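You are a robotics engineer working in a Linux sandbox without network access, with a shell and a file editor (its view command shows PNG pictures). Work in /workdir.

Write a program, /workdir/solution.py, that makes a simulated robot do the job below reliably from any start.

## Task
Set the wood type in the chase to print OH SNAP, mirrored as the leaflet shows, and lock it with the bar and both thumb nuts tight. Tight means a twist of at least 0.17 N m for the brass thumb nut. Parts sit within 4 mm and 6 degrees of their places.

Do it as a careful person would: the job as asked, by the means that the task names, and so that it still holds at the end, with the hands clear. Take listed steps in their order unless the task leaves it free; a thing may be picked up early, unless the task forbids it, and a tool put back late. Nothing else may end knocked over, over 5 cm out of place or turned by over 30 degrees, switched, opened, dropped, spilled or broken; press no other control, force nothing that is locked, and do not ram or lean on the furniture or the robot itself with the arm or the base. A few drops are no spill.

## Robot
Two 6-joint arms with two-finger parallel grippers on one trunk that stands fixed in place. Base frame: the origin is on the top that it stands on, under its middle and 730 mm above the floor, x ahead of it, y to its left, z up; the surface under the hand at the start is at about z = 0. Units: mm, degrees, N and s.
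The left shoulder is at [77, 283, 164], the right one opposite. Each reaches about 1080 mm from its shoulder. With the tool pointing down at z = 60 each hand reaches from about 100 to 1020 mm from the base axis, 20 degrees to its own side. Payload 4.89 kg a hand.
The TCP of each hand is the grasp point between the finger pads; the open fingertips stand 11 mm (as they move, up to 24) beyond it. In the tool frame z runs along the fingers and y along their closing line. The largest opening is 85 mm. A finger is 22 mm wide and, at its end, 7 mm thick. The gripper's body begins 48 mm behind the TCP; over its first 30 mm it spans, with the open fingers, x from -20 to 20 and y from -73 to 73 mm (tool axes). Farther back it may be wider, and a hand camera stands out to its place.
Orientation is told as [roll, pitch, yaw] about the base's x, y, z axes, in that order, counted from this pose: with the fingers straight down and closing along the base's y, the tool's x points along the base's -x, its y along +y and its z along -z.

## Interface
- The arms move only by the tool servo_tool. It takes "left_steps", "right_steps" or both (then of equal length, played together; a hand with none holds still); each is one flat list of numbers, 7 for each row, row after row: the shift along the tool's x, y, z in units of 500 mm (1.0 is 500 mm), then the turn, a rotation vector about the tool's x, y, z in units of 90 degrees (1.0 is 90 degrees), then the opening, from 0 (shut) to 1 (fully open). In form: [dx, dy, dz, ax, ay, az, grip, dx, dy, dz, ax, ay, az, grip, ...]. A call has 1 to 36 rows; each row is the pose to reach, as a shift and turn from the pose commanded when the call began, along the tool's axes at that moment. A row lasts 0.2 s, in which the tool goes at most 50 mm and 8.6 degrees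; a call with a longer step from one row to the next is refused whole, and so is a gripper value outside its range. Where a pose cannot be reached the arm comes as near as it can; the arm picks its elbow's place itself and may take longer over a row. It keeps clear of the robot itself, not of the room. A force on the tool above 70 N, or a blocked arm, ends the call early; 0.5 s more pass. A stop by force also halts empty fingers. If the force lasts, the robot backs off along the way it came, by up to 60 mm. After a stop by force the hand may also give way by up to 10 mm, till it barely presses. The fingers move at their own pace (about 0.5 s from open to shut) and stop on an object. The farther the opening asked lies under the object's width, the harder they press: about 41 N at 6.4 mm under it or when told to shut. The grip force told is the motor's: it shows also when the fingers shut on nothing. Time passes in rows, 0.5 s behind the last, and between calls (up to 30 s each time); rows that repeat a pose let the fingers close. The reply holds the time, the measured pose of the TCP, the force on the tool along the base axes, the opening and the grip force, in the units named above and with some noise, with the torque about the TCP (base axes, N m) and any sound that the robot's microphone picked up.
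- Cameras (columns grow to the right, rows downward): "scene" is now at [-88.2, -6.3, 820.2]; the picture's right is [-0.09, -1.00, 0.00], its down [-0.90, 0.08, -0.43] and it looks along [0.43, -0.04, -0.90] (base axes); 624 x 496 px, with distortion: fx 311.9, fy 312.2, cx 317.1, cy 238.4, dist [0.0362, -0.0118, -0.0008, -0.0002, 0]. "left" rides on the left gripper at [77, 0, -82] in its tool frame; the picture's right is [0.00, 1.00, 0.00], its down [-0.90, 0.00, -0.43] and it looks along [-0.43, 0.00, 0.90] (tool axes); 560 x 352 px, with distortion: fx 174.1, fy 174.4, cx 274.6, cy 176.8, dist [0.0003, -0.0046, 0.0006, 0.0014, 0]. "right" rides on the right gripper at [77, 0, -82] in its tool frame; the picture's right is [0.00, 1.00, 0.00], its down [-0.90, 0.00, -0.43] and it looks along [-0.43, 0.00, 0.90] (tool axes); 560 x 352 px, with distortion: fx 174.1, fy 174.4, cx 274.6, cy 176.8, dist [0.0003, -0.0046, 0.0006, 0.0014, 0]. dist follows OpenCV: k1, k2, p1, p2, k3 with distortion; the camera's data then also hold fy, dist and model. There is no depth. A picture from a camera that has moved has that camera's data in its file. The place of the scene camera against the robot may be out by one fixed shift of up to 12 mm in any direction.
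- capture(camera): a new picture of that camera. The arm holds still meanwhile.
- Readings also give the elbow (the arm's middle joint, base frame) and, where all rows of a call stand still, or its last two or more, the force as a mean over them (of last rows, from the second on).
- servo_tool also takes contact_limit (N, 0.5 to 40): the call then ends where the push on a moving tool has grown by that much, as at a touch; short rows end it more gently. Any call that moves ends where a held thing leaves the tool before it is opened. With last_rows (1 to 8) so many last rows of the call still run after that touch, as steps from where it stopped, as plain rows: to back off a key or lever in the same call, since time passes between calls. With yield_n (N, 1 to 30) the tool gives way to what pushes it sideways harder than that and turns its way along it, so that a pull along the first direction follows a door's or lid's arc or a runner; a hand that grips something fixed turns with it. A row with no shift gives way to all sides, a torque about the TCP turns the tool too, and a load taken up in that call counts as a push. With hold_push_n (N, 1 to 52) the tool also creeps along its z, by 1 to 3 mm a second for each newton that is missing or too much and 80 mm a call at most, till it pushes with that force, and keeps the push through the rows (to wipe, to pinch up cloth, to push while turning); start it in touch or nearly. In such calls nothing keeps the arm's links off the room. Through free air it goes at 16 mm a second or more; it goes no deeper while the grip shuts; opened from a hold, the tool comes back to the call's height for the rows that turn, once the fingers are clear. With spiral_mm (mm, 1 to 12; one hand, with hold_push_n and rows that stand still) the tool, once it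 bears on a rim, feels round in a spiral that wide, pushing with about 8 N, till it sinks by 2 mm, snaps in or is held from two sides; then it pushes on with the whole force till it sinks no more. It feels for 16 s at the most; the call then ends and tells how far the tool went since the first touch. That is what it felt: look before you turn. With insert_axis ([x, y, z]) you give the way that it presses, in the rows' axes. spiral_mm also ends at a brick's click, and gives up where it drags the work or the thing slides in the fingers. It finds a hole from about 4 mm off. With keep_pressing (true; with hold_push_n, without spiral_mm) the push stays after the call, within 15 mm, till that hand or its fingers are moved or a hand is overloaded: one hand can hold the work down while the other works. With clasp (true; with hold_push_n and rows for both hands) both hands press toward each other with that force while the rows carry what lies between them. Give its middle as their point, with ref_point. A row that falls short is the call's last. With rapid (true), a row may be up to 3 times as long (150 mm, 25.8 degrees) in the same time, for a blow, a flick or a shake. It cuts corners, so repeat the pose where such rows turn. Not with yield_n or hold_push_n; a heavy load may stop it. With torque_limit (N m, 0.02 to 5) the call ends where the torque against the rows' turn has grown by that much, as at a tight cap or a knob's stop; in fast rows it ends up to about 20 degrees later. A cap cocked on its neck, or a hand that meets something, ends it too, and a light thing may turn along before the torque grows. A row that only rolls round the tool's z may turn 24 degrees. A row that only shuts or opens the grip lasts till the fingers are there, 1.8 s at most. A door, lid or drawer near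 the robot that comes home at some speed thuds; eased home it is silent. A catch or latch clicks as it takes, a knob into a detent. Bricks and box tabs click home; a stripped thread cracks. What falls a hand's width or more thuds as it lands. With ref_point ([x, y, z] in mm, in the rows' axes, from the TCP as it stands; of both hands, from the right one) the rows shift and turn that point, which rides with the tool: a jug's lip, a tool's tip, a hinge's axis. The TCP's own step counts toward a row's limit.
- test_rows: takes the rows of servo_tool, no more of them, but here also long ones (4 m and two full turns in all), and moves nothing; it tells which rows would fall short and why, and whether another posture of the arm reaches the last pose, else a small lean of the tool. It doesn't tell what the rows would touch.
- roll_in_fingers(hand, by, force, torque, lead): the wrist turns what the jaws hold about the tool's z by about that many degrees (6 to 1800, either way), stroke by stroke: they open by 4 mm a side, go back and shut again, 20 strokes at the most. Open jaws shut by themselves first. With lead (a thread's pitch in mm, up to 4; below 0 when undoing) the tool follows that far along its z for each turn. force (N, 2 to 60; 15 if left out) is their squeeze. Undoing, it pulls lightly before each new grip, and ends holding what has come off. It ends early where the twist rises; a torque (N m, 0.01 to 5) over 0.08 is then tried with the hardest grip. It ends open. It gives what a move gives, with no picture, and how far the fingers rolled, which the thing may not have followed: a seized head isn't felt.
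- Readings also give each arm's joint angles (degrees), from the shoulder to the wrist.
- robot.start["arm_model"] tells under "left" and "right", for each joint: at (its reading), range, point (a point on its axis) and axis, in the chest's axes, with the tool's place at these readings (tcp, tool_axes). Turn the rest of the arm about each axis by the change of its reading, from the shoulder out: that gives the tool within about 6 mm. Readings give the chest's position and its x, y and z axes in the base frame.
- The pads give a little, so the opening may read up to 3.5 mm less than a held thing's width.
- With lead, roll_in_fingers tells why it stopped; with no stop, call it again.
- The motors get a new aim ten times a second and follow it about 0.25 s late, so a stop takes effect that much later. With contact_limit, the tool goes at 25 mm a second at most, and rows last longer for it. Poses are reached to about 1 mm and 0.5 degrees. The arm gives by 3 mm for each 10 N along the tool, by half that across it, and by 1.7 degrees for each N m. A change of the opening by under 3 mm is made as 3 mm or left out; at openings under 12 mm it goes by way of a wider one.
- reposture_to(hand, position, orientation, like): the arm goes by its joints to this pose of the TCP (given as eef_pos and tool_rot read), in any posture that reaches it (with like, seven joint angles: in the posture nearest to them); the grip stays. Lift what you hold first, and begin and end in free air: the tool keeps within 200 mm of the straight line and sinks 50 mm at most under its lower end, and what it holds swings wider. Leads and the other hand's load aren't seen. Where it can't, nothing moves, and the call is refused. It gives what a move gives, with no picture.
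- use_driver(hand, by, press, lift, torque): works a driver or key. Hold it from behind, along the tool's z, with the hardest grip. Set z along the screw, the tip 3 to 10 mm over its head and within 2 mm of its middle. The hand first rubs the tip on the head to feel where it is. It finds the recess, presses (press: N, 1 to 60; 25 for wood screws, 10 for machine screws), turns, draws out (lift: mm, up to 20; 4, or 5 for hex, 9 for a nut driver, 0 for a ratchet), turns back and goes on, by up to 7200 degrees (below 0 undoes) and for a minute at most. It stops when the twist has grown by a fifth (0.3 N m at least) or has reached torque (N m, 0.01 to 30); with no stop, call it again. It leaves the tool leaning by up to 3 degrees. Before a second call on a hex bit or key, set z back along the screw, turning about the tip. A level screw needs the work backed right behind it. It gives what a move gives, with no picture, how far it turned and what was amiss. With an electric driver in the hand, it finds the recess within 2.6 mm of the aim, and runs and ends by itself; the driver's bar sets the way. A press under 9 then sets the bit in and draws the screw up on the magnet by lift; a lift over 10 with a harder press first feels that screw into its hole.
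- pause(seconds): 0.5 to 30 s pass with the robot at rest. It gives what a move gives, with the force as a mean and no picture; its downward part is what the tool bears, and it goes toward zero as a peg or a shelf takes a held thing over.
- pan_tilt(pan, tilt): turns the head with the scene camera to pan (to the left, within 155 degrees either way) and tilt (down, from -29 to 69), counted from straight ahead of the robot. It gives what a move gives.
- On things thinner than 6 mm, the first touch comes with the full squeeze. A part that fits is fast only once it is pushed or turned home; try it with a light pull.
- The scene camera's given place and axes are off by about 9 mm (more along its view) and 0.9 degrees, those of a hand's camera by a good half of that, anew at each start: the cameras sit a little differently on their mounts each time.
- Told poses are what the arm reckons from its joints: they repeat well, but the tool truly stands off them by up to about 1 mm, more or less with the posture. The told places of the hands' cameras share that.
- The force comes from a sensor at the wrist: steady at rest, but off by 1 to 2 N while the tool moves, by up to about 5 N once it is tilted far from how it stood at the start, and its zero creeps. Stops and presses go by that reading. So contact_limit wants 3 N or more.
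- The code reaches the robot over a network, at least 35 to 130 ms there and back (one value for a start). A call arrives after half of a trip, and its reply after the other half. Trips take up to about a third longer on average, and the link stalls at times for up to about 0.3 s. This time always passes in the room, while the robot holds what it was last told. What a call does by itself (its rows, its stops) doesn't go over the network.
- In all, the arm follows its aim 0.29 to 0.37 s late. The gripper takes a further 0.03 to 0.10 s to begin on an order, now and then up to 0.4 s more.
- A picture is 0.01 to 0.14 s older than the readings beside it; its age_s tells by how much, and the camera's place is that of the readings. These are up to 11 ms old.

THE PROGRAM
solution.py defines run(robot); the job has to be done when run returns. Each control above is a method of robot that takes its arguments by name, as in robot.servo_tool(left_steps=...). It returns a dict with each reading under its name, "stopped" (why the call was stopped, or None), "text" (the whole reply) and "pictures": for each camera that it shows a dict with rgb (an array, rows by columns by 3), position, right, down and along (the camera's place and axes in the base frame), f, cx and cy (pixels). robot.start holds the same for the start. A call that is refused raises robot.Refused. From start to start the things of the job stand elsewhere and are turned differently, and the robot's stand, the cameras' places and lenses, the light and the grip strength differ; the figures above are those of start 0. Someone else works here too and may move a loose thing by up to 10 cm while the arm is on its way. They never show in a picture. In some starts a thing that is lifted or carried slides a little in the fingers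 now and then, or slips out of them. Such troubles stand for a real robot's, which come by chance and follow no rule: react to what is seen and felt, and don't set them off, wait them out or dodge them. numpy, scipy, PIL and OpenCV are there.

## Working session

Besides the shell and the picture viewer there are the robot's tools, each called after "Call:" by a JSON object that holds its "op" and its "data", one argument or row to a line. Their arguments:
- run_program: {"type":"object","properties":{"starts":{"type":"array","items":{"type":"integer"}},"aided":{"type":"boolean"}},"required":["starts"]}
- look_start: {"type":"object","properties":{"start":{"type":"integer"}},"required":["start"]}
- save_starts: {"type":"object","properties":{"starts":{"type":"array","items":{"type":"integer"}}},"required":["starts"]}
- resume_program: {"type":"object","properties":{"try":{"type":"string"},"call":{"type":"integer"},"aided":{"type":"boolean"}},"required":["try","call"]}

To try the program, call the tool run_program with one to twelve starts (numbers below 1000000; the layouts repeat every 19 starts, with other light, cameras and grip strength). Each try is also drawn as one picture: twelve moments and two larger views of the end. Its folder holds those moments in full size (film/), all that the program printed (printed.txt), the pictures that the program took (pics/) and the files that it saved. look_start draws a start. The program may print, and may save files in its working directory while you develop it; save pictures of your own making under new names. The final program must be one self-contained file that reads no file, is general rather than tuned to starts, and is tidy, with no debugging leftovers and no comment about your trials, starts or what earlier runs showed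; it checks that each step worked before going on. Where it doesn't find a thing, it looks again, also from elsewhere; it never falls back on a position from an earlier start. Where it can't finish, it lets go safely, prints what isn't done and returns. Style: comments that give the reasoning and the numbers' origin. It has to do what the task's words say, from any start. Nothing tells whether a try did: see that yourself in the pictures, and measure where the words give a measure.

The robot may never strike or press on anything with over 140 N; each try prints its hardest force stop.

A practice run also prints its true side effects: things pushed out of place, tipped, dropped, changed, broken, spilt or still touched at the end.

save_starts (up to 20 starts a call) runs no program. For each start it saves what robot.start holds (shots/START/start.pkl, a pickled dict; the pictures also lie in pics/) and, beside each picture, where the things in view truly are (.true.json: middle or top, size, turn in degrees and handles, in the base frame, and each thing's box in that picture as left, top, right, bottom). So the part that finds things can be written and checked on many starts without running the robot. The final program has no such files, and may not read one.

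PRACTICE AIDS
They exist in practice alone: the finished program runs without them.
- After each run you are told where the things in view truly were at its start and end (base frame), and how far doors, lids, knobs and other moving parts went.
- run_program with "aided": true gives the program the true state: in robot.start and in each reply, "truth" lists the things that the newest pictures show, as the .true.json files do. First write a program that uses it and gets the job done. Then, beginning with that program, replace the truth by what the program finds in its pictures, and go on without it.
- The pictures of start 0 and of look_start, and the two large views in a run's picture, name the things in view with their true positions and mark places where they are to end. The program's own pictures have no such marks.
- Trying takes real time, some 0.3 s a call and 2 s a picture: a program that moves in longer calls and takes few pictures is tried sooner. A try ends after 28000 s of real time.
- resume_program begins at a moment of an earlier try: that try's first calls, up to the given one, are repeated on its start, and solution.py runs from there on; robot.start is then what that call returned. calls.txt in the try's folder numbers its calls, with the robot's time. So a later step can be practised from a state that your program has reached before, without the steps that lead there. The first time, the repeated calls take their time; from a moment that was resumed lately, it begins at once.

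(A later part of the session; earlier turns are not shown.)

View /workdir/v/a.png

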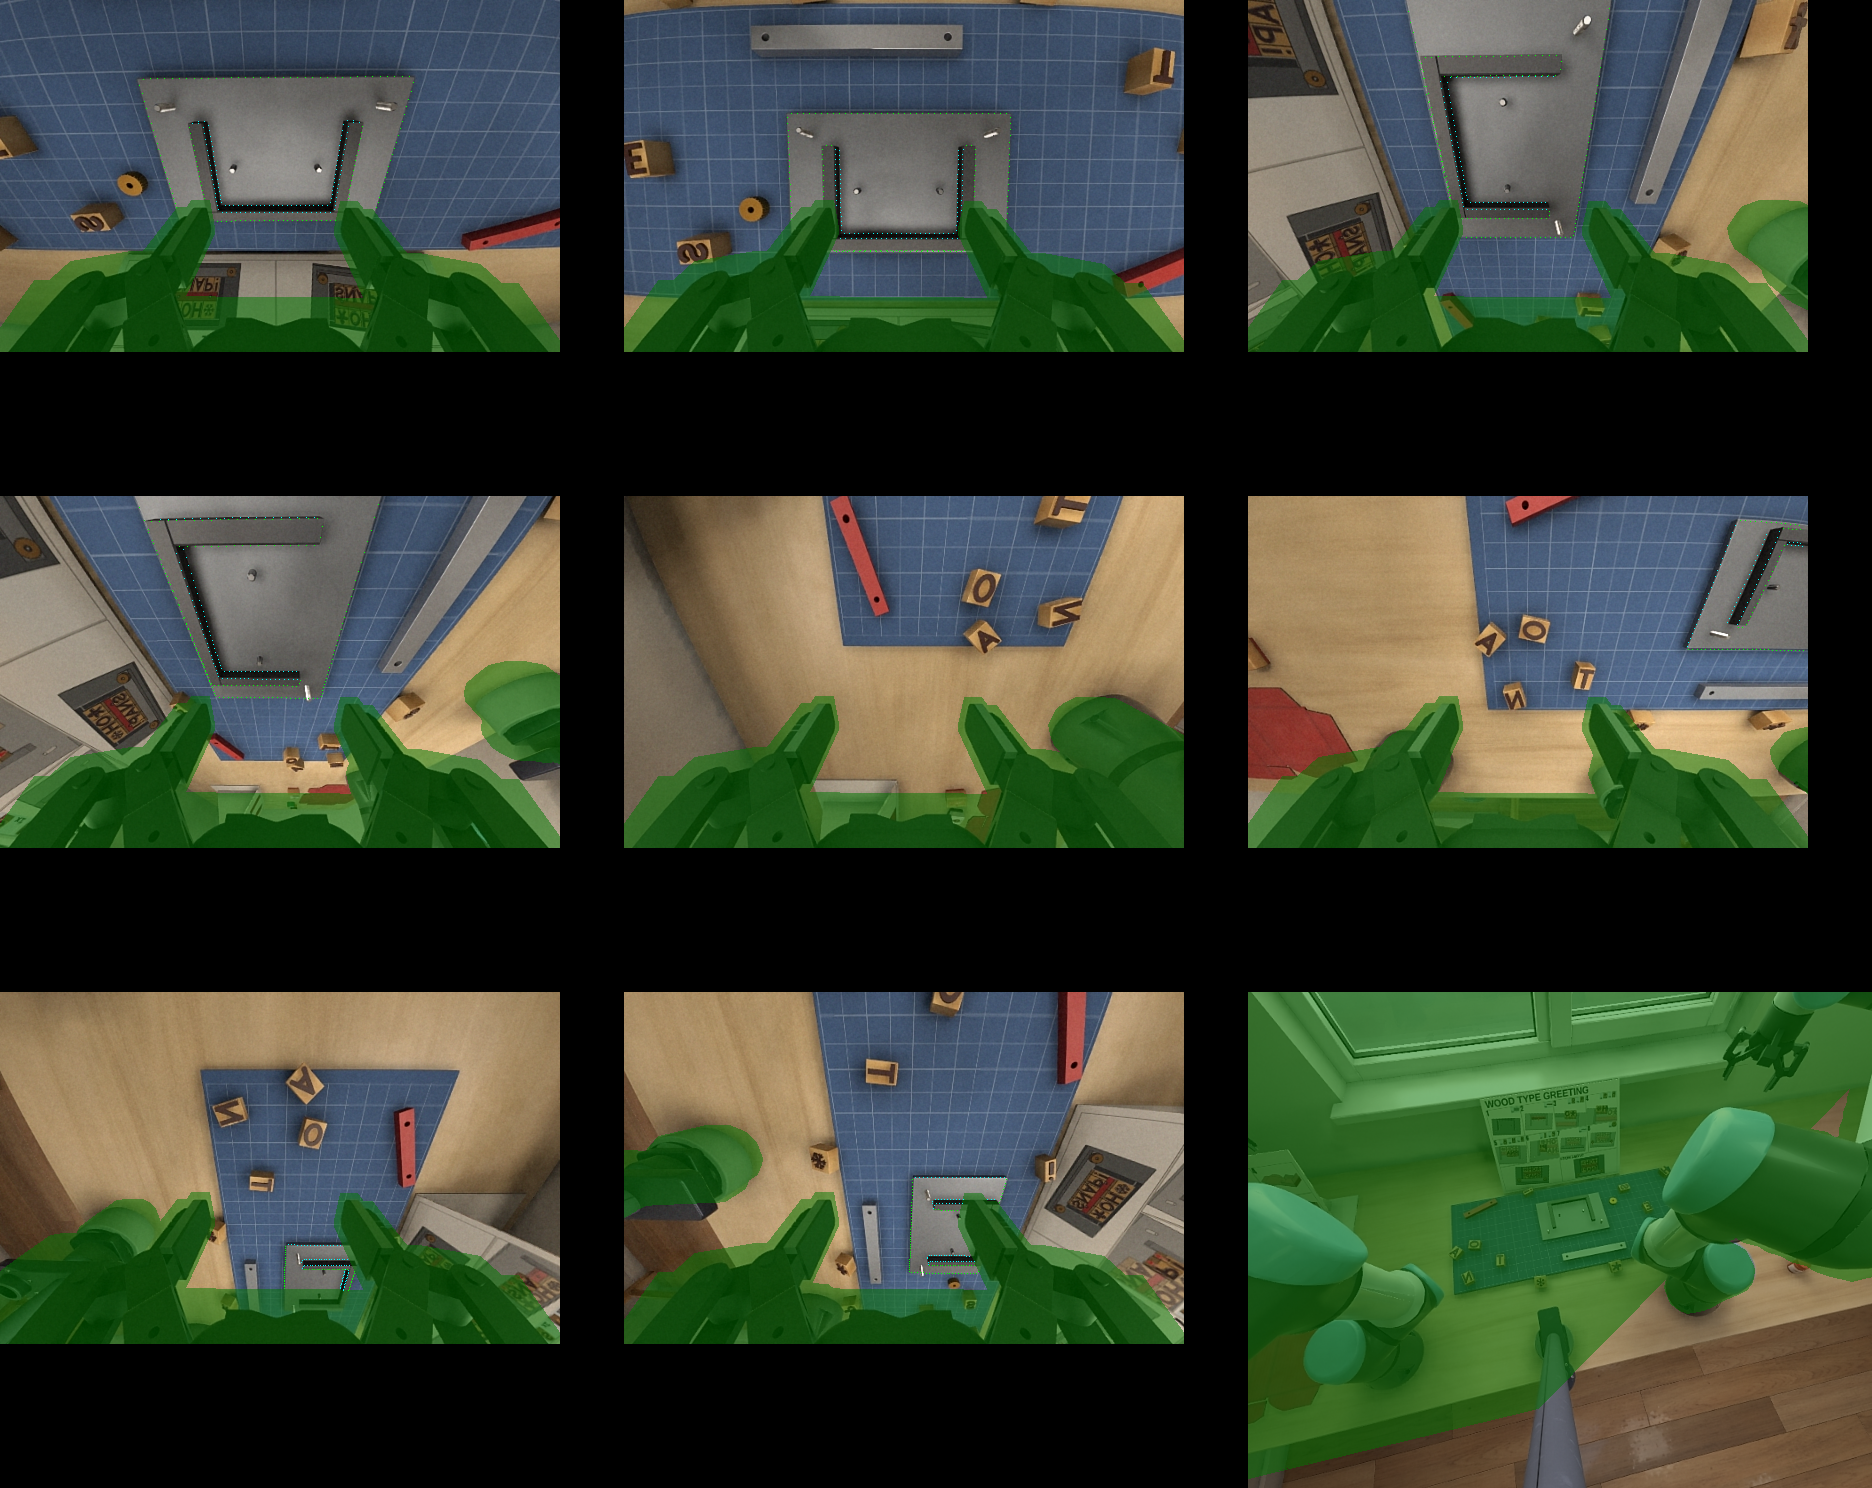

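```bash
cd /workdir; ls; wc -l src/*.py; cat src/a_head.py src/b_robot.py
```

```text
ba.pkl
ba2.pkl
dev1.py
dev_collect.py
dev_rec.py
dl.py
dv.py
kin0.py
lib0.py
mont.py
mounts.pkl
pics
runs
shots
solution.py
src
start0
t1.py
t2.py
t2b.py
t3.py
t4.py
t5.py
t6.py
t7.py
t8.py
t9.py
tr.py
v
   69 src/a_head.py
  142 src/b_robot.py
   69 src/c_hand.py
  229 src/d_vision.py
    9 src/e_parts.py
  518 total
"""Set OH SNAP! in the printing chase as the leaflet shows, and lock it up."""
import itertools

import cv2
import numpy as np
from scipy.spatial.transform import Rotation

# Units: mm, degrees, N.  A pose is a 4x4 matrix in the base frame.

X, Y, Z = np.eye(3)


class Trouble(Exception):
    """A step that cannot be done."""


def pose(shift=(0, 0, 0), turn=(0, 0, 0)):
    """Pose from a shift and a rotation vector."""
    T = np.eye(4)
    T[:3, :3] = cv2.Rodrigues(np.radians(np.array(turn, float)))[0]
    T[:3, 3] = shift
    return T


def frame(x, y, z, origin):
    return np.vstack([np.column_stack([x, y, z, origin]), [0, 0, 0, 1]])


def inv(T):
    return frame(*T[:3, :3], -T[:3, 3] @ T[:3, :3])


def apply(T, points):
    """Points (n, 3) carried by one pose or by a stack of poses."""
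    return points @ np.swapaxes(T[..., :3, :3], -1, -2) + T[..., None, :3, 3]


def turn_of(T):
    return Rotation.from_matrix(T[..., :3, :3]).as_rotvec(degrees=True)


def shifted(T, by):
    return pose(by) @ T


def norm(v):
    return np.linalg.norm(v, axis=-1)


def unit(v):
    return v / np.maximum(norm(v), 1e-9)[..., None]


def angle(a, b):
    return np.degrees(np.arccos(np.clip(unit(a) @ unit(b), -1, 1)))


def wrap(degrees):
    return (degrees + 180) % 360 - 180


def grid(*axes):
    return np.stack(np.meshgrid(*axes, indexing='ij'), -1).reshape(-1, len(axes))


def corners(low, high):
    return grid(*zip(low, high)).astype(float)


# ------------------------------------------------------------ the robot's shape

SIDES = {'left': 1, 'right': -1}
DOWN = pose(turn=180 * Y)                 # the tool at roll = pitch = yaw = 0
CAMERA = pose((77, 0, -82), (0, 0, 90)) @ pose(turn=-25.5 * X)   # nominal mount
FULL_GAP = 85.0
# Link lengths and joint ranges as arm_model gives them, the ranges 5 degrees in.
BASE, UPPER, FORE, ASIDE, WRIST, TOOL = (60, 420, 164), 425, 392, 134, 100, 242
LOWEST = np.array([-165, -90, 12, -61, 15, -170])
HIGHEST = np.array([165, 107, 159, 268, 165, 170])
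# Capsules round base, shoulder, upper arm, elbow, forearm, three wrist links,
# knuckles, two fingers and camera; then the foot and pole of the head's mast.
RADII = np.array([62, 60, 50, 55, 38, 40, 40, 40, 20, 10, 10, 22])
MAST = np.array([[[0, 0, 0], [0, 0, 25]], [[-55, 0, 70], [50, 0, 60]], [[-55, 0, 70], [-55, 0, 900]]], float)
MAST_RADII = np.array([45, 25, 30])


def tool_pose(position, yaw=0.0, lean=(0, 0, 0)):
    """Fingers down, turned by yaw, then leant by a rotation vector in the tool's axes."""
    return pose(position, yaw * Z) @ DOWN @ pose(turn=lean)


def fingertip(gap):
    """Reach of the fingertips beyond the TCP: 11 mm when open, 24 mm near shut,
    because each finger swings on a 57.5 mm link."""
    return np.sqrt(57.5 ** 2 - (gap / 2 - 5.7) ** 2) - 33


def hand_hulls(gap):
    """The hand as convex pieces in tool axes (sizes from pictures of one hand
    taken by the other)."""
    g, t = gap / 2, fingertip(gap)
    finger = [corners((-11, g, t - 8), (11, g + 7, t)),
              corners((-11, g, t - 41), (11, g + 12, t - 8)),
              np.vstack([corners((-14, g + 2, t - 56), (14, g + 34, t - 46)),
                         corners((-14, g + 2, t - 41), (14, g + 14, t - 41))]),
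              np.vstack([corners((-18, g + 2, t - 56), (18, g + 34, t - 56)),
                         corners((-20, 5, -85), (20, 72, -75))])]
    return finger + [piece * [1, -1, 1] for piece in finger] + [
        corners((-20, -35, -100), (20, 35, -50)),       # palm
        corners((-55, -38, -130), (38, 38, -82)),       # body
        corners((60, -22, -122), (101, 22, -82))]       # camera


def hand_points(gap):
    """Corners of the hand's pieces, with points between them."""
    points = []
    for piece in hand_hulls(gap):
        points.append(np.unique(np.round((piece[:, None] + piece[None]).reshape(-1, 3) / 2, 1), axis=0))
    return np.vstack(points)


def posture(side, poses):
    """Joint angles (nan out of reach) and capsule ends for a stack of tool poses,
    with the elbow up and the wrist as at the start."""
    s = SIDES[side]
    base = np.array(BASE) * [1, s, 1.0]
    x, y, z, p = (poses[:, :3, k] for k in range(4))
    wrist = p - TOOL * z
    w = wrist - base
    with np.errstate(invalid='ignore'):
        heading = np.arctan2(w[:, 1], w[:, 0]) + s * np.arcsin(ASIDE / norm(w[:, :2]))
        out = np.outer(np.cos(heading), X) + np.outer(np.sin(heading), Y)
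        inward = s * np.cross(out, Z)
        link = unit(np.cross(z, -s * inward))
        v = w - WRIST * link
        far, up = (v * out).sum(1), v[:, 2]
        bend = np.arccos((far ** 2 + up ** 2 - UPPER ** 2 - FORE ** 2) / (2 * UPPER * FORE))
    lift = np.arctan2(far, up) - np.arctan2(FORE * np.sin(bend), UPPER + FORE * np.cos(bend))
    joints = np.degrees(np.stack([
        -s * heading, lift, bend, lift + bend - np.arctan2(-link[:, 2], (link * out).sum(1)),
        np.arccos((z * inward).sum(1)), -s * np.arctan2((y * link).sum(1), -(x * link).sum(1))], 1))
    elbow = base + UPPER * (np.sin(lift)[:, None] * out + np.outer(np.cos(lift), Z))
    knuckle = wrist - WRIST * link - ASIDE * inward
    b = base + 0 * p
    arm = [(b - 150 * Z, b + 20 * Z), (b + 38 * inward, b + 158 * inward),
           (b + 138 * inward, elbow + 138 * inward), (elbow + 27 * inward, elbow + 147 * inward),
           (elbow + 7 * inward, knuckle + 7 * inward), (knuckle - 13 * inward, knuckle + 127 * inward),
           (wrist - WRIST * link, wrist), (wrist - 20 * z, p - 110 * z)]
    hand = apply(poses, np.array([[0, -55, -60], [0, 55, -60], [0, 50, -30], [0, 48, 5], [0, -50, -30],
                                  [0, -48, 5], [40, 0, -115], [82, 0, -100.0]]))
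    return joints, np.concatenate([np.transpose(arm, (2, 0, 1, 3)), hand.reshape(-1, 4, 2, 3)], 1)


def capsule_gaps(ends, radii, others, other_radii):
    """For each of a stack of capsule sets, the least gap to another set."""
    a, u = ends[:, :, None, 0], ends[:, :, None, 1] - ends[:, :, None, 0]
    b, v = others[..., None, :, 0, :], others[..., None, :, 1, :] - others[..., None, :, 0, :]
    near = b + v / 2
    for _ in range(4):                     # project to and fro between the two axes
        mine = a + u * np.clip(((near - a) * u).sum(-1) / (u * u).sum(-1), 0, 1)[..., None]
        near = b + v * np.clip(((mine - b) * v).sum(-1) / (v * v).sum(-1), 0, 1)[..., None]
    return (norm(mine - near) - radii[:, None] - other_radii).min((1, 2))


def robot_gaps(side, poses, other_arm):
    """Room between an arm and the rest of the robot at each pose; -1 out of reach."""
    joints, ends = posture(side, poses)
    gaps = np.minimum.reduce([
        capsule_gaps(ends[:, 1:], RADII[1:], other_arm, RADII),
        capsule_gaps(ends[:, 2:], RADII[2:], MAST, MAST_RADII) + 10,   # the mast needs less room
        capsule_gaps(ends[:, 5:], RADII[5:], ends[:, :3], RADII[:3])])
    return np.where(((joints > LOWEST) & (joints < HIGHEST)).all(1), gaps, -1), joints, ends


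def box_gaps(points, boxes):
    """Signed distance from points (..., 3) to the nearest of some boxes (pose, half size)."""
    gaps = np.full(points.shape[:-1], 1e3)
    flat = points.reshape(-1, 3)
    low, high = flat.min(0), flat.max(0)
    for T, half in boxes:
        reach = np.abs(T[:3, :3]) @ half + 60
        if ((T[:3, 3] + reach > low) & (T[:3, 3] - reach < high)).all():
            q = np.abs((points - T[:3, 3]) @ T[:3, :3]) - half
            gaps = np.minimum(gaps, norm(np.maximum(q, 0)) + np.minimum(q.max(-1), 0))
    return gaps


def lean_and_yaw(side, T):
    """Split a tool pose into a lean (base axes) and a yaw.  The yaw is counted
    round from the arm's heading, so that blending it never passes the wrist's stop."""
    lean = unit(np.cross(-Z, T[:3, 2])) * angle(-Z, T[:3, 2])
    yaw = turn_of(pose(turn=-lean) @ T @ DOWN)[2]
    joints = posture(side, T[None])[0][0]
    guess = np.nan_to_num(SIDES[side] * (joints[5] - joints[0]))
    return lean, guess + wrap(yaw - guess)


def blend(side, start, stops, step=40.0):
    """Poses from start through the stops, at most step mm and 7.5 degrees apart."""
    poses = []
    for end in stops:
        (lean0, yaw0), (lean1, yaw1) = lean_and_yaw(side, start), lean_and_yaw(side, end)
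        way = end[:3, 3] - start[:3, 3]
        n = int(max(norm(way) / step, (abs(yaw1 - yaw0) + norm(lean1 - lean0)) / 7.5)) + 1
        for t in np.arange(1, n + 1) / n:
            poses.append(pose(start[:3, 3] + t * way, lean0 + t * (lean1 - lean0))
                         @ pose(turn=(yaw0 + t * (yaw1 - yaw0)) * Z) @ DOWN)
        start = end
    return np.array(poses)
```

```bash
cd /workdir; cat src/c_hand.py src/d_vision.py src/e_parts.py
```

```text
class Hand:
    """One arm: plays poses as rows and keeps the pose commanded (aim) and read (told)."""

    def __init__(self, robot, side):
        self.robot, self.side = robot, side
        self.read(robot.start)
        self.aim = self.told
        self.opening = min(self.gap, FULL_GAP)
        self.mount = np.eye(4)             # how the camera really sits on its mount

    def read(self, reply):
        self.told = pose(reply[self.side + '_eef_pos'])
        self.told[:3, :3] = Rotation.from_euler(
            'xyz', reply[self.side + '_tool_rot'], degrees=True).as_matrix() @ DOWN[:3, :3]
        self.gap = reply[self.side + '_finger_gap']
        self.force = np.array(reply[self.side + '_force'])
        self.torque = np.array(reply[self.side + '_torque'])

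    def rows(self, poses):
        steps = inv(self.aim) @ np.array(poses)
        rows = np.column_stack([steps[:, :3, 3] / 500, turn_of(steps) / 90,
                                np.full(len(steps), self.opening / FULL_GAP)])
        return {self.side + '_steps': rows.ravel().tolist()}

    def can_play(self, poses):
        """Ask the robot itself whether it would follow these poses."""
        sample = np.unique(np.linspace(0, len(poses) - 1, 36).astype(int))
        try:
            return 'fall short' not in self.robot.test_rows(**self.rows(poses[sample]))['text']
        except self.robot.Refused:
            return True

    def play(self, poses, opening=None, **options):
        """Run the poses; returns why the motion was stopped, or None."""
        if opening is not None:
            self.opening = float(np.clip(opening, 0, FULL_GAP))
        poses = list(poses)
        while poses:
            part, poses = poses[:36], poses[36:]
            if len(poses) == 1:            # a turn over half a circle has no rotation vector
                pass
            turned = np.cumsum([norm(turn_of(inv(a) @ b)) for a, b in zip([self.aim] + part, part)])
            keep = int(np.searchsorted(turned, 170))
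            part, poses = part[:keep], part[keep:] + poses
            reply = self.robot.servo_tool(**self.rows(part), **options)
            self.read(reply)
            self.aim = part[-1]
            if reply['stopped'] or norm(self.told[:3, 3] - self.aim[:3, 3]) > 4:
                self.aim = self.told
                return reply['stopped'] or 'fell short'
        return None

    def move(self, *stops, step=40.0, **options):
        """Straight through the stops; the last row is repeated so that the arm settles."""
        poses = list(blend(self.side, self.aim, stops, step))
        return self.play(poses + poses[-1:], **options)

    def grip(self, opening):
        self.play([self.aim] * 4, opening)

    def arm(self):
        return posture(self.side, self.told[None])[1][0]

    def parked(self, heading):
        """Folded up high and turned outward by heading, out of the other arm's way."""
        s = SIDES[self.side]
        return pose(np.array(BASE) * [1, s, 0], s * heading * Z) @ tool_pose((380, -s * ASIDE, 380))


# ---------------------------------------------------------------------- vision

def sample(image, uv, how=cv2.INTER_LINEAR):
    """Image values at a 2-D array of pixel positions."""
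    uv = uv.astype(np.float32)
    return cv2.remap(image, uv[..., 0], uv[..., 1], how, borderMode=cv2.BORDER_REPLICATE)


def blur(image, sigma):
    return cv2.GaussianBlur(image, (0, 0), sigma)


class View:
    """One picture, the camera's pose, and which pixels the robot itself hides."""

    def __init__(self, picture, hand=None, arms=()):
        self.rgb, self.hand = np.asarray(picture['rgb']), hand
        self.focal = np.array([picture['f'], picture.get('fy', picture['f'])])
        self.centre = np.array([picture['cx'], picture['cy']])
        self.dist = picture.get('dist', np.zeros(5))
        self.size = np.array(self.rgb.shape[1::-1])
        # A hand camera's pose is reckoned from the TCP, so that what is seen
        # and what is commanded share one frame.
        self.tool, self.gap = (hand.told, hand.gap) if hand else (None, None)
        self.fixed = frame(picture['right'], picture['down'], picture['along'], picture['position'])
        self.arms = arms
        self.mask(12)

    @property
    def pose(self):
        return self.tool @ CAMERA @ self.hand.mount if self.hand else self.fixed

    @property
    def eye(self):
        return self.pose[:3, 3]

    def project(self, points):
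        """Pixels of points (..., 3); points behind or far beside the lens land far outside."""
        T = self.pose
        q = (points - T[:3, 3]) @ T[:3, :3]
        xy = q[..., :2] / np.maximum(q[..., 2:], 1e-3)
        xy = xy * np.minimum(1, 2.4 / np.maximum(norm(xy), 1e-9))[..., None]
        x, y = xy[..., 0], xy[..., 1]
        r2 = x * x + y * y
        k1, k2, p1, p2, k3 = self.dist
        gain = 1 + r2 * (k1 + r2 * (k2 + r2 * k3))
        uv = np.stack([x * gain + 2 * p1 * x * y + p2 * (r2 + 2 * x * x),
                       y * gain + p1 * (r2 + 2 * y * y) + 2 * p2 * x * y], -1)
        return uv * self.focal + self.centre

    def mask(self, margin):
        """Mark the robot's own hand (grown by margin pixels), links and mast."""
        hidden = np.zeros(self.size[::-1], np.uint8)

        def cover(points):
            cv2.fillConvexPoly(hidden, cv2.convexHull(self.project(points).astype(np.int32)), 1)

        if self.hand:
            for piece in hand_hulls(self.gap)[:-2]:
                cover(apply(self.tool, piece))
            hidden[:] = cv2.dilate(hidden, np.ones((2 * margin + 1,) * 2, np.uint8))
        ball = unit(grid(*[(-1, -0.4, 0.4, 1)] * 3))
        for (a, b), radius in self.arms:
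            for t in np.linspace(0, 1, int(norm(b - a) / 30) + 2):
                middle = a + t * (b - a)
                if (middle - self.eye) @ self.pose[:3, 2] > 0.5 * radius:
                    cover(middle + ball * (radius + 8))
        self.hidden = hidden > 0

    def shows(self, uv, through_hand=False):
        inside = ((uv > 4) & (uv < self.size - 5)).all(-1)
        if through_hand:
            return inside
        u, v = np.moveaxis(np.clip(uv, 0, self.size - 1).astype(int), -1, 0)
        return inside & ~self.hidden[v, u]

    def tint(self, name):
        """Logarithms of colour ratios, which shadows hardly change.  'yellow' is
        high on type wood and brass, lower on the table, lowest on letters and board."""
        r, g, b = cv2.split(np.log(blur(self.rgb.astype(np.float32), 0.6) + 8))
        return {'yellow': g - b, 'red': r - g, 'blue': b - r, 'grey': -np.abs(b - r + 0.03)}[name]


class Shape:
    """A rigid thing as short pieces of edge.  Each piece has a place, the normals
    of its two faces, and is seen if either face is (a ridge) or only if both are."""

    def __init__(self, name, size, tint='yellow'):
        self.name, self.half, self.tint = name, np.array(size) / 2, tint
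        self.edges = np.zeros((0, 13))     # place, normal, normal, ridge, rounding, length, contrast
        self.solids = []                   # (low, high) boxes that hide what lies behind them

    def line(self, a, b, first, second, ridge=True, rounding=0.0, contrast=0, spacing=3.0):
        a, b = np.array(a, float), np.array(b, float)
        n = max(1, round(norm(b - a) / spacing))
        places = a + np.outer((np.arange(n) + 0.7) / (n + 0.4), b - a)
        rest = [*first, *second, ridge, rounding, norm(b - a) / n, contrast]
        self.edges = np.vstack([self.edges, np.hstack([places, np.tile(rest, (n, 1))])])

    def box(self, low, high, rounding, spacing=3.0):
        ends = np.array([low, high], float)
        self.solids.append(ends)
        for k, (i, j) in enumerate([(1, 2), (0, 2), (0, 1)]):
            for s, t in itertools.product((0, 1), repeat=2):
                a = ends[0].copy()
                a[i], a[j] = ends[s, i], ends[t, j]
                self.line(a, a + np.eye(3)[k] * (ends[1] - ends[0]), np.eye(3)[i] * (2 * s - 1),
                          np.eye(3)[j] * (2 * t - 1), True, rounding, 0, spacing)

    def outline(self, points, z, face, wall=1, **options):
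        """A closed outline in a level face; the solid lies to its left."""
        for a, b in zip(points, np.roll(points, -1, 0)):
            self.line([*a, z], [*b, z], face * Z, wall * unit(np.cross([*(b - a), 0], Z)), **options)

    def ring(self, x, radius, z, face, hole=False, n=12, **options):
        t = np.arange(n) * 2 * np.pi / n * (-1 if hole else 1)
        points = radius / np.cos(np.pi / n) * np.column_stack([np.cos(t), np.sin(t)]) + [x, 0]
        self.outline(points, z, face, spacing=1e3, **options)

    def seen_from(self, eyes):
        """For eyes (..., 3) in the shape's axes: where each piece appears, the way
        across it, whether it is seen, and +1 where the tint falls across it."""
        place, first, second = self.edges[:, 0:3], self.edges[:, 3:6], self.edges[:, 6:9]
        ridge, rounding, _, contrast = self.edges[:, 9:].T
        ray = unit(eyes[..., None, :] - place)
        a, b = (ray * first).sum(-1), (ray * second).sum(-1)
        across = unit(np.cross(np.cross(first, second), ray))
        outward = np.where(ridge[:, None] > 0, first + second, second * np.sign(contrast + 0.5)[:, None])
        across *= np.sign((across * outward).sum(-1))[..., None]
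        seen = np.where(ridge > 0, np.maximum(a, b) > 0.1, (a > 0.1) & (b > 0))
        contour = (ridge > 0) & (np.minimum(a, b) < 0.1)
        bulge = np.where(contour[..., None], across, unit(first + second))
        falls = np.where(contrast != 0, -1.0, contour * 1.0)
        return place + rounding[:, None] * (bulge - first - second), across, seen, falls


class Thing:
    """A shape at a pose."""

    def __init__(self, shape, T):
        self.shape, self.pose = shape, T

    @property
    def at(self):
        return self.pose[:3, 3]

    def box(self):
        return self.pose, self.shape.half


def behind(points, eye, low, high):
    """Which points a box (a little shrunk, so as to spare its own edges) hides from the eye."""
    way = eye - points + 1e-9
    a, b = (low + 0.5 - points) / way, (high - 0.5 - points) / way
    enter, leave = np.minimum(a, b).max(-1), np.maximum(a, b).min(-1)
    return (enter < leave) & (leave > 0) & (enter < 1)


def visible_edges(thing, view, others=(), held=False):
    """The thing's edge pieces in the picture: place and way across in space,
    pixel, normal, pixels per mm across, fall of the tint, length."""
    eye = apply(inv(thing.pose), view.eye[None])[0]
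    place, across, seen, falls = thing.shape.seen_from(eye)
    for low, high in thing.shape.solids[len(thing.shape.solids) == 1:]:
        seen &= ~behind(place, eye, low, high)
    along = np.cross(thing.shape.edges[:, 3:6], thing.shape.edges[:, 6:9]) @ thing.pose[:3, :3].T
    place, across = apply(thing.pose, place), across @ thing.pose[:3, :3].T
    for T, half in others:
        local = apply(inv(T), np.vstack([place, view.eye]))
        seen &= ~behind(local[:-1], local[-1], -half - 2, half + 2)
    uv, ahead, aside = view.project(np.stack([place, place + 0.1 * along, place + 0.1 * across]))
    normal = unit((ahead - uv) @ [[0, 1], [-1, 0]])
    scale = ((aside - uv) * normal).sum(-1) * 10
    normal *= np.sign(scale)[:, None]
    seen &= view.shows(uv, held) & (np.abs(scale) > 0.1)
    length = thing.shape.edges[:, 11] * norm(ahead - uv) * 10
    return [a[seen] for a in (place, across, uv, normal, np.abs(scale), falls, length)]


def nearest_edges(image, uv, normal, reach):
    """Offset along each normal to the strongest colour step close by, and its strength."""
    t = np.arange(-reach - 1, reach + 1.1, 0.5)
    line = uv[:, None] + normal[:, None] * t[:, None]
    beside = (normal @ [[0, 1], [-1, 0]])[:, None]
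    profile = sum(sample(image, line + k * beside, cv2.INTER_CUBIC).astype(float) for k in (-1, 0, 1)) / 3
    step = norm(profile[:, 2:] - profile[:, :-2]) / (profile.mean((1, 2))[:, None] + 30)
    t = t[1:-1]
    best = np.clip((step * np.exp(-0.5 * (t / reach) ** 2)).argmax(1), 1, len(t) - 2)
    before, peak, after = (step[np.arange(len(uv)), best + k] for k in (-1, 0, 1))
    fine = np.clip(0.5 * (before - after) / np.minimum(before - 2 * peak + after, -1e-9), -1, 1)
    return t[best] + 0.5 * fine, np.where(peak >= np.maximum(before, after), peak, 0)


def fit(thing, views, spread, reaches=(4, 3, 2, 1.5, 1.5), others=(), held=False, mount=None, axes=None):
    """Move a thing (and, if given, the camera mount of a hand) till its edges lie on
    those in the pictures.  spread says how far it may be from where it stands, as
    three shifts and three turns along axes (the base's by default).
    Returns the share of its edges that were found within 0.8 pixel."""
    axes = np.eye(3) if axes is None else axes
    prior = np.r_[spread, [6, 6, 6, 1, 1, 1] if mount else [1e-6] * 6] ** -2.0
    moved, share = np.zeros(12), 0.0
    for reach in reaches:
        rows, offsets, strengths = [], [], []
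        for view in views:
            place, across, uv, normal, scale, _, _ = visible_edges(thing, view, others, held)
            if len(uv):
                offset, strength = nearest_edges(view.rgb, uv, normal, reach)
                lens = view.pose[:3, :3]
                rows.append(scale[:, None] * np.hstack([
                    across @ axes, np.radians(np.cross(place - thing.at, across)) @ axes,
                    -across @ lens, -np.radians(np.cross(place - view.eye, across)) @ lens]))
                offsets.append(offset)
                strengths.append(strength)
        if not rows:
            return 0.0
        J, offset, strength = np.vstack(rows), np.concatenate(offsets), np.concatenate(strengths)
        trust = np.clip((strength - 0.03) / 0.1, 0, 1)     # grain alone makes steps of about 0.03
        step = np.zeros(12)
        for width in (reach / 2, reach / 3, reach / 4, reach / 4):
            weight = trust / (1 + ((offset - J @ step) / width) ** 2)
            step = np.linalg.solve((J.T * weight) @ J + np.diag(prior), (J.T * weight) @ offset - prior * moved)
        moved += step
        thing.pose = pose(thing.at + axes @ step[:3], axes @ step[3:6]) @ shifted(thing.pose, -thing.at)
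        if mount:
            mount.mount = mount.mount @ pose(step[6:9], step[9:])
        share = np.mean((trust > 0.2) & (np.abs(offset - J @ step) < 0.8))
    return share


def make_chase(r=0.8,rp=0.8,wi=59,wo=71,bi=50.8,bo=62.6,fe=-37.2,h=12):
    chase = Shape('chase', (220, 140, 20), 'grey')
    chase.solids += [np.array(b, float) for b in (((-wo, bi, 0), (wo, bo, h)), ((wi, fe, 0), (wo, bo, h)), ((-wo, fe, 0), (-wi, bo, h)))]
    chase.outline(np.array([(-110, -70), (110, -70), (110, 70), (-110, 70.0)]), 0, 1, rounding=rp, spacing=6)
    rails = np.array([(wi, fe), (wo, fe), (wo, bo), (-wo, bo), (-wo, fe), (-wi, fe), (-wi, bi), (wi, bi)], float)
    chase.outline(rails, h, 1, rounding=r, spacing=5)
    chase.outline(rails, 0, 1, ridge=False, spacing=5)
    return chase
CHASE=make_chase()
```

```bash
cd /workdir; cat dev_rec.py dev_collect.py dl.py dv.py t9.py tr.py; ls runs; ls runs/007_start1 | head
```

```text
import pickle as _pk, time as _time
class Recorder:
    def __init__(s,robot):
        s._r=robot; s.Refused=robot.Refused; s.start=robot.start; s.log=[('start',{},s._strip(robot.start))]; s.truth=robot.start.get('truth'); s.n=0
    def _strip(s,r):
        r=dict(r); r['pictures']={k:{a:b for a,b in v.items() if a!='rgb'} for k,v in r.get('pictures',{}).items()}; return r
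    def __getattr__(s,name):
        f=getattr(s._r,name)
        def g(**kw):
            try: r=f(**kw)
            except s.Refused as e:
                s.log.append((name,kw,{'refused':str(e)})); raise
            s.n+=1; s.log.append((name,kw,s._strip(r)))
            if 'truth' in r: s.truth=r['truth']
            return r
        return g
    def tag(s,*a): s.log.append(('tag',a,{}))
    def save(s): _pk.dump(s.log,open('log.pkl','wb'))
def collect(robot):
    H={s:Hand(robot,s) for s in SIDES}
    tr={}
    def upd():
        t=robot.truth
        if isinstance(t,dict): t=sum((v if isinstance(v,list) else [] for v in t.values()),[])
        for x in t:
            if 'tilt' in x: tr[x['name'],tuple(np.round(np.array(x['centre'])/30))]=x
    upd()
    for h in H.values():
        p=h.aim[:3,3];h.move(shifted(h.aim,(-20,0,max(0,350-p[2]))),h.parked(40))
    robot.capture(camera='scene');upd()
    c=np.array([x for k,x in tr.items() if 'chase' in k[0]][0]['centre'])*[1,1,0]
    leaf=np.array([x for k,x in tr.items() if 'greeting' in k[0]][0]['centre'])
    room=[(pose((leaf[0]-97,leaf[1],0),(0,20,0))@pose((60,0,140)),np.array([60,215,145])),(pose((0,0,0)),np.array([2000,2000,45]))]
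    def go(h,goal):
        o=H['left' if h.side=='right' else 'right'].arm()
        hub=tool_pose((340,c[1]+SIDES[h.side]*100,220),0)
        for via in ([],[hub]):
            P=blend(h.side,h.aim,via+[goal]);g,j,e=robot_gaps(h.side,P,o)
            if g.min()>25 and (len(j)<2 or abs(np.diff(j,axis=0)).max()<30) and box_gaps(apply(P,hand_points(h.opening)),room).min()>10 and (g.min()>70 or h.can_play(P)):
                st=h.play(list(P)+[P[-1]])
                if st: print('STOP',st)
                return True
        return False
    def shot(h,*tag):
        robot.tag(*tag);robot.capture(camera=h.side);upd()
    done=set()
    for side,h in H.items():
        s=SIDES[side]
        for yaw,lean,back in ((0,0,25),(0,22,0),(-s*90,0,25),(-s*90,-20,45),(s*90,0,25),(s*90,20,0),(s*170,0,15)):
            T=tool_pose(c+[-10,0,20],-yaw,(0,lean,0))@pose((-back,0,-80))
            if go(h,T): shot(h,'cal')
            else: print('no cal',side,yaw,lean)
        for x,y,yaw in ((50,110,90),(50,250,90),(50,390,90),(-70,330,180),(-90,300,-90),(-90,160,-90),(-90,20,-90),(-130,70,-175),(-110,110,130)):
            for k in range(6):
                p=c+[x+15*k,s*y,170+8*k]
                if go(h,tool_pose(p,s*yaw)): shot(h,'survey');break
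            else: print('no survey',side,x,y,yaw)
        for k,x in list(tr.items()):
            p=np.array(x['centre'])
            if k in done or not any(w in k[0] for w in('block','nut','spacer','bar')) or abs(p[1]-c[1])>450: continue
            odd=x['tilt']>0 or p[2]<15
            if not odd and (int(p[0])+int(p[1]))%3: continue
            if side=='left' and p[1]<c[1]: continue
            n=0
            for yaw in (0,90,180,-90):
                for lean in (0,-20,-40):
                    T=tool_pose(p,yaw+20*s,(0,lean,0))@pose((-40,0,-70))
                    if robot_gaps(side,T[None],H['left' if s<0 else 'right'].arm())[0][0]>25 and go(h,T): shot(h,'close',x);n+=1;break
            if n>1: done.add(k)
        go(h,h.parked(40))
    robot.tag('truth',list(tr.values()))
def run(robot):
    r=Recorder(robot)
    try: collect(r)
    finally: r.save()
import pickle,glob,numpy as np
from PIL import Image
def load(run):
    """captures of a run: dicts with side, read (last readings), pic (with rgb), tag, call"""
    L=pickle.load(open(f'/workdir/runs/{run}/log.pkl','rb'))
    files=[f for f in sorted(glob.glob(f'/workdir/runs/{run}/pics/*.png'),key=lambda f:int(f.split('/')[-1].split('_')[0])) if '/000_' not in f]
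    out=[];last=L[0][2];tag=();k=0;truth=None;call=0
    for name,kw,r in L[1:]:
        if name=='tag':
            tag=kw
            if kw[0]=='truth': truth=kw[1]
            continue
        call+=1
        if 'left_eef_pos' in r: last=r
        for cam,p in r.get('pictures',{}).items():
            p=dict(p);assert cam in files[k],(cam,files[k]);p['rgb']=np.array(Image.open(files[k]).convert('RGB'));k+=1
            out.append(dict(side=cam,read=last,pic=p,tag=tag,call=call,file=files[k-1]));tag=()
    return out,truth
def sheet(ims,out,cols,scale=1):
    import cv2
    ims=[cv2.resize(i,None,fx=scale,fy=scale,interpolation=cv2.INTER_AREA if scale<1 else cv2.INTER_CUBIC) if scale!=1 else i for i in ims]
    h=max(i.shape[0] for i in ims);w=max(i.shape[1] for i in ims);W=np.zeros((h*((len(ims)+cols-1)//cols),w*cols,3),'u1')
    for k,i in enumerate(ims):
        if i.ndim==2: i=np.dstack([i]*3)
        W[h*(k//cols):h*(k//cols)+i.shape[0],w*(k%cols):w*(k%cols)+i.shape[1]]=i
    Image.fromarray(W).save(out)
import os;os.environ['OMP_NUM_THREADS']='1'
import glob as _g
for _f in sorted(_g.glob('/workdir/src/*.py')): exec(compile(open(_f).read(),_f,'exec'))
from dl import *
from tr import short
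import time,sys
cv2.setNumThreads(1)
np.set_printoptions(suppress=True,precision=2,linewidth=200)
RUNS=['006_start2']+['007_start%d'%k for k in (19,1,3,4,5,6,7,8,9)]
class FR:
    def __init__(s,r): s.start=r
def views_of(run,links=True):
    C,T=load(run);H={s:Hand(FR(C[0]['read']),s) for s in SIDES};V=[]
    for c in C:
        for h in H.values(): h.read(c['read'])
        arms=[(e,r) for h in H.values() for e,r in zip(h.arm()[:3 if h.side==c['side'] else 12],RADII)]+list(zip(MAST,MAST_RADII)) if links else []
        v=View(c['pic'],H.get(c['side']),arms);v.tag=c['tag'] or ('',);v.side=c['side'];v.call=c['call'];v.file=c['file'];V.append(v)
    return V,H,T
def draw(view,things,s=3,crop=None,held=False,mask=False):
    im=view.rgb.copy()
    if mask: im[view.hidden]=im[view.hidden]//2+np.array([0,60,0],'u1')
    im=cv2.resize(im,None,fx=s,fy=s,interpolation=cv2.INTER_CUBIC)
    for t in things:
        _,_,uv,n,_,f,l=visible_edges(t,view,held=held)
        for a,b,c in zip(uv,n,f): cv2.circle(im,tuple(((a+.5)*s-.5).round().astype(int)),1 if s>2 else 0,[(0,255,255),(0,255,0),(255,0,255)][int(c)],-1)
    if crop is not None:
        u,v=(view.project(np.array(crop[0],float))*s).astype(int);k=crop[1]*s
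        u=np.clip(u,0,im.shape[1]);v=np.clip(v,0,im.shape[0]);im=np.pad(im,((k,k),(k,k),(0,0)))[v:v+2*k,u:u+2*k]
    return im
from dv import *
OUT={}
for run in RUNS:
    V,H,T=views_of(run);c=[t for t in T if 'chase' in t['name']][0]['centre']
    for s,h in H.items():
        cal=[v for v in V if v.side==s and v.tag[0]=='cal'];t=Thing(CHASE,pose((c[0],c[1],21),(0,0,-90)));t0=time.time()
        sh=fit(t,cal,(10,10,1,.1,.1,3),(12,8,6,4,3,2,1.5,1.5),mount=h)
        print(run,s,len(cal),t.at-[c[0],c[1],21],turn_of(pose(turn=(0,0,90))@t.pose),h.mount[:3,3],turn_of(h.mount),round(sh,2),round(time.time()-t0,1))
        OUT[run,s]=h.mount
pickle.dump(OUT,open('mounts.pkl','wb'))
for v in V: v.mask(3)
sheet([draw(v,[t],1,mask=True) for v in V[1:5]+V[10:14]+[V[0]]],'v/a.png',3)
import json
def truth(s):
    out=[];seen=set()
    for c in ['scene','left','right']:
        d=json.load(open(f'/workdir/shots/{s}/pics/000_{c}.true.json'))
        for t in d['things']:
            k=(t['name'],tuple(t.get('centre',t.get('top',[]))))
            if k in seen: continue
            seen.add(k); out.append(t)
    return out
def short(n):
    return n.replace('letter ','').replace(' block','').replace('gingerbread man','ging').replace('snowflake','snow').replace('exclamation mark','!').replace('brass thumb ','').replace('wood type greeting ','').replace('printing ','').replace('locking ','').replace('line ','').replace('blue project ','')
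002_start0
003_start0
003_start22
004_start0
005_start0
006_start2
007_start1
007_start19
007_start3
007_start4
007_start5
007_start6
007_start7
007_start8
007_start9
calls.txt
film
film.png
log.pkl
pics
printed.txt
solution.py
```

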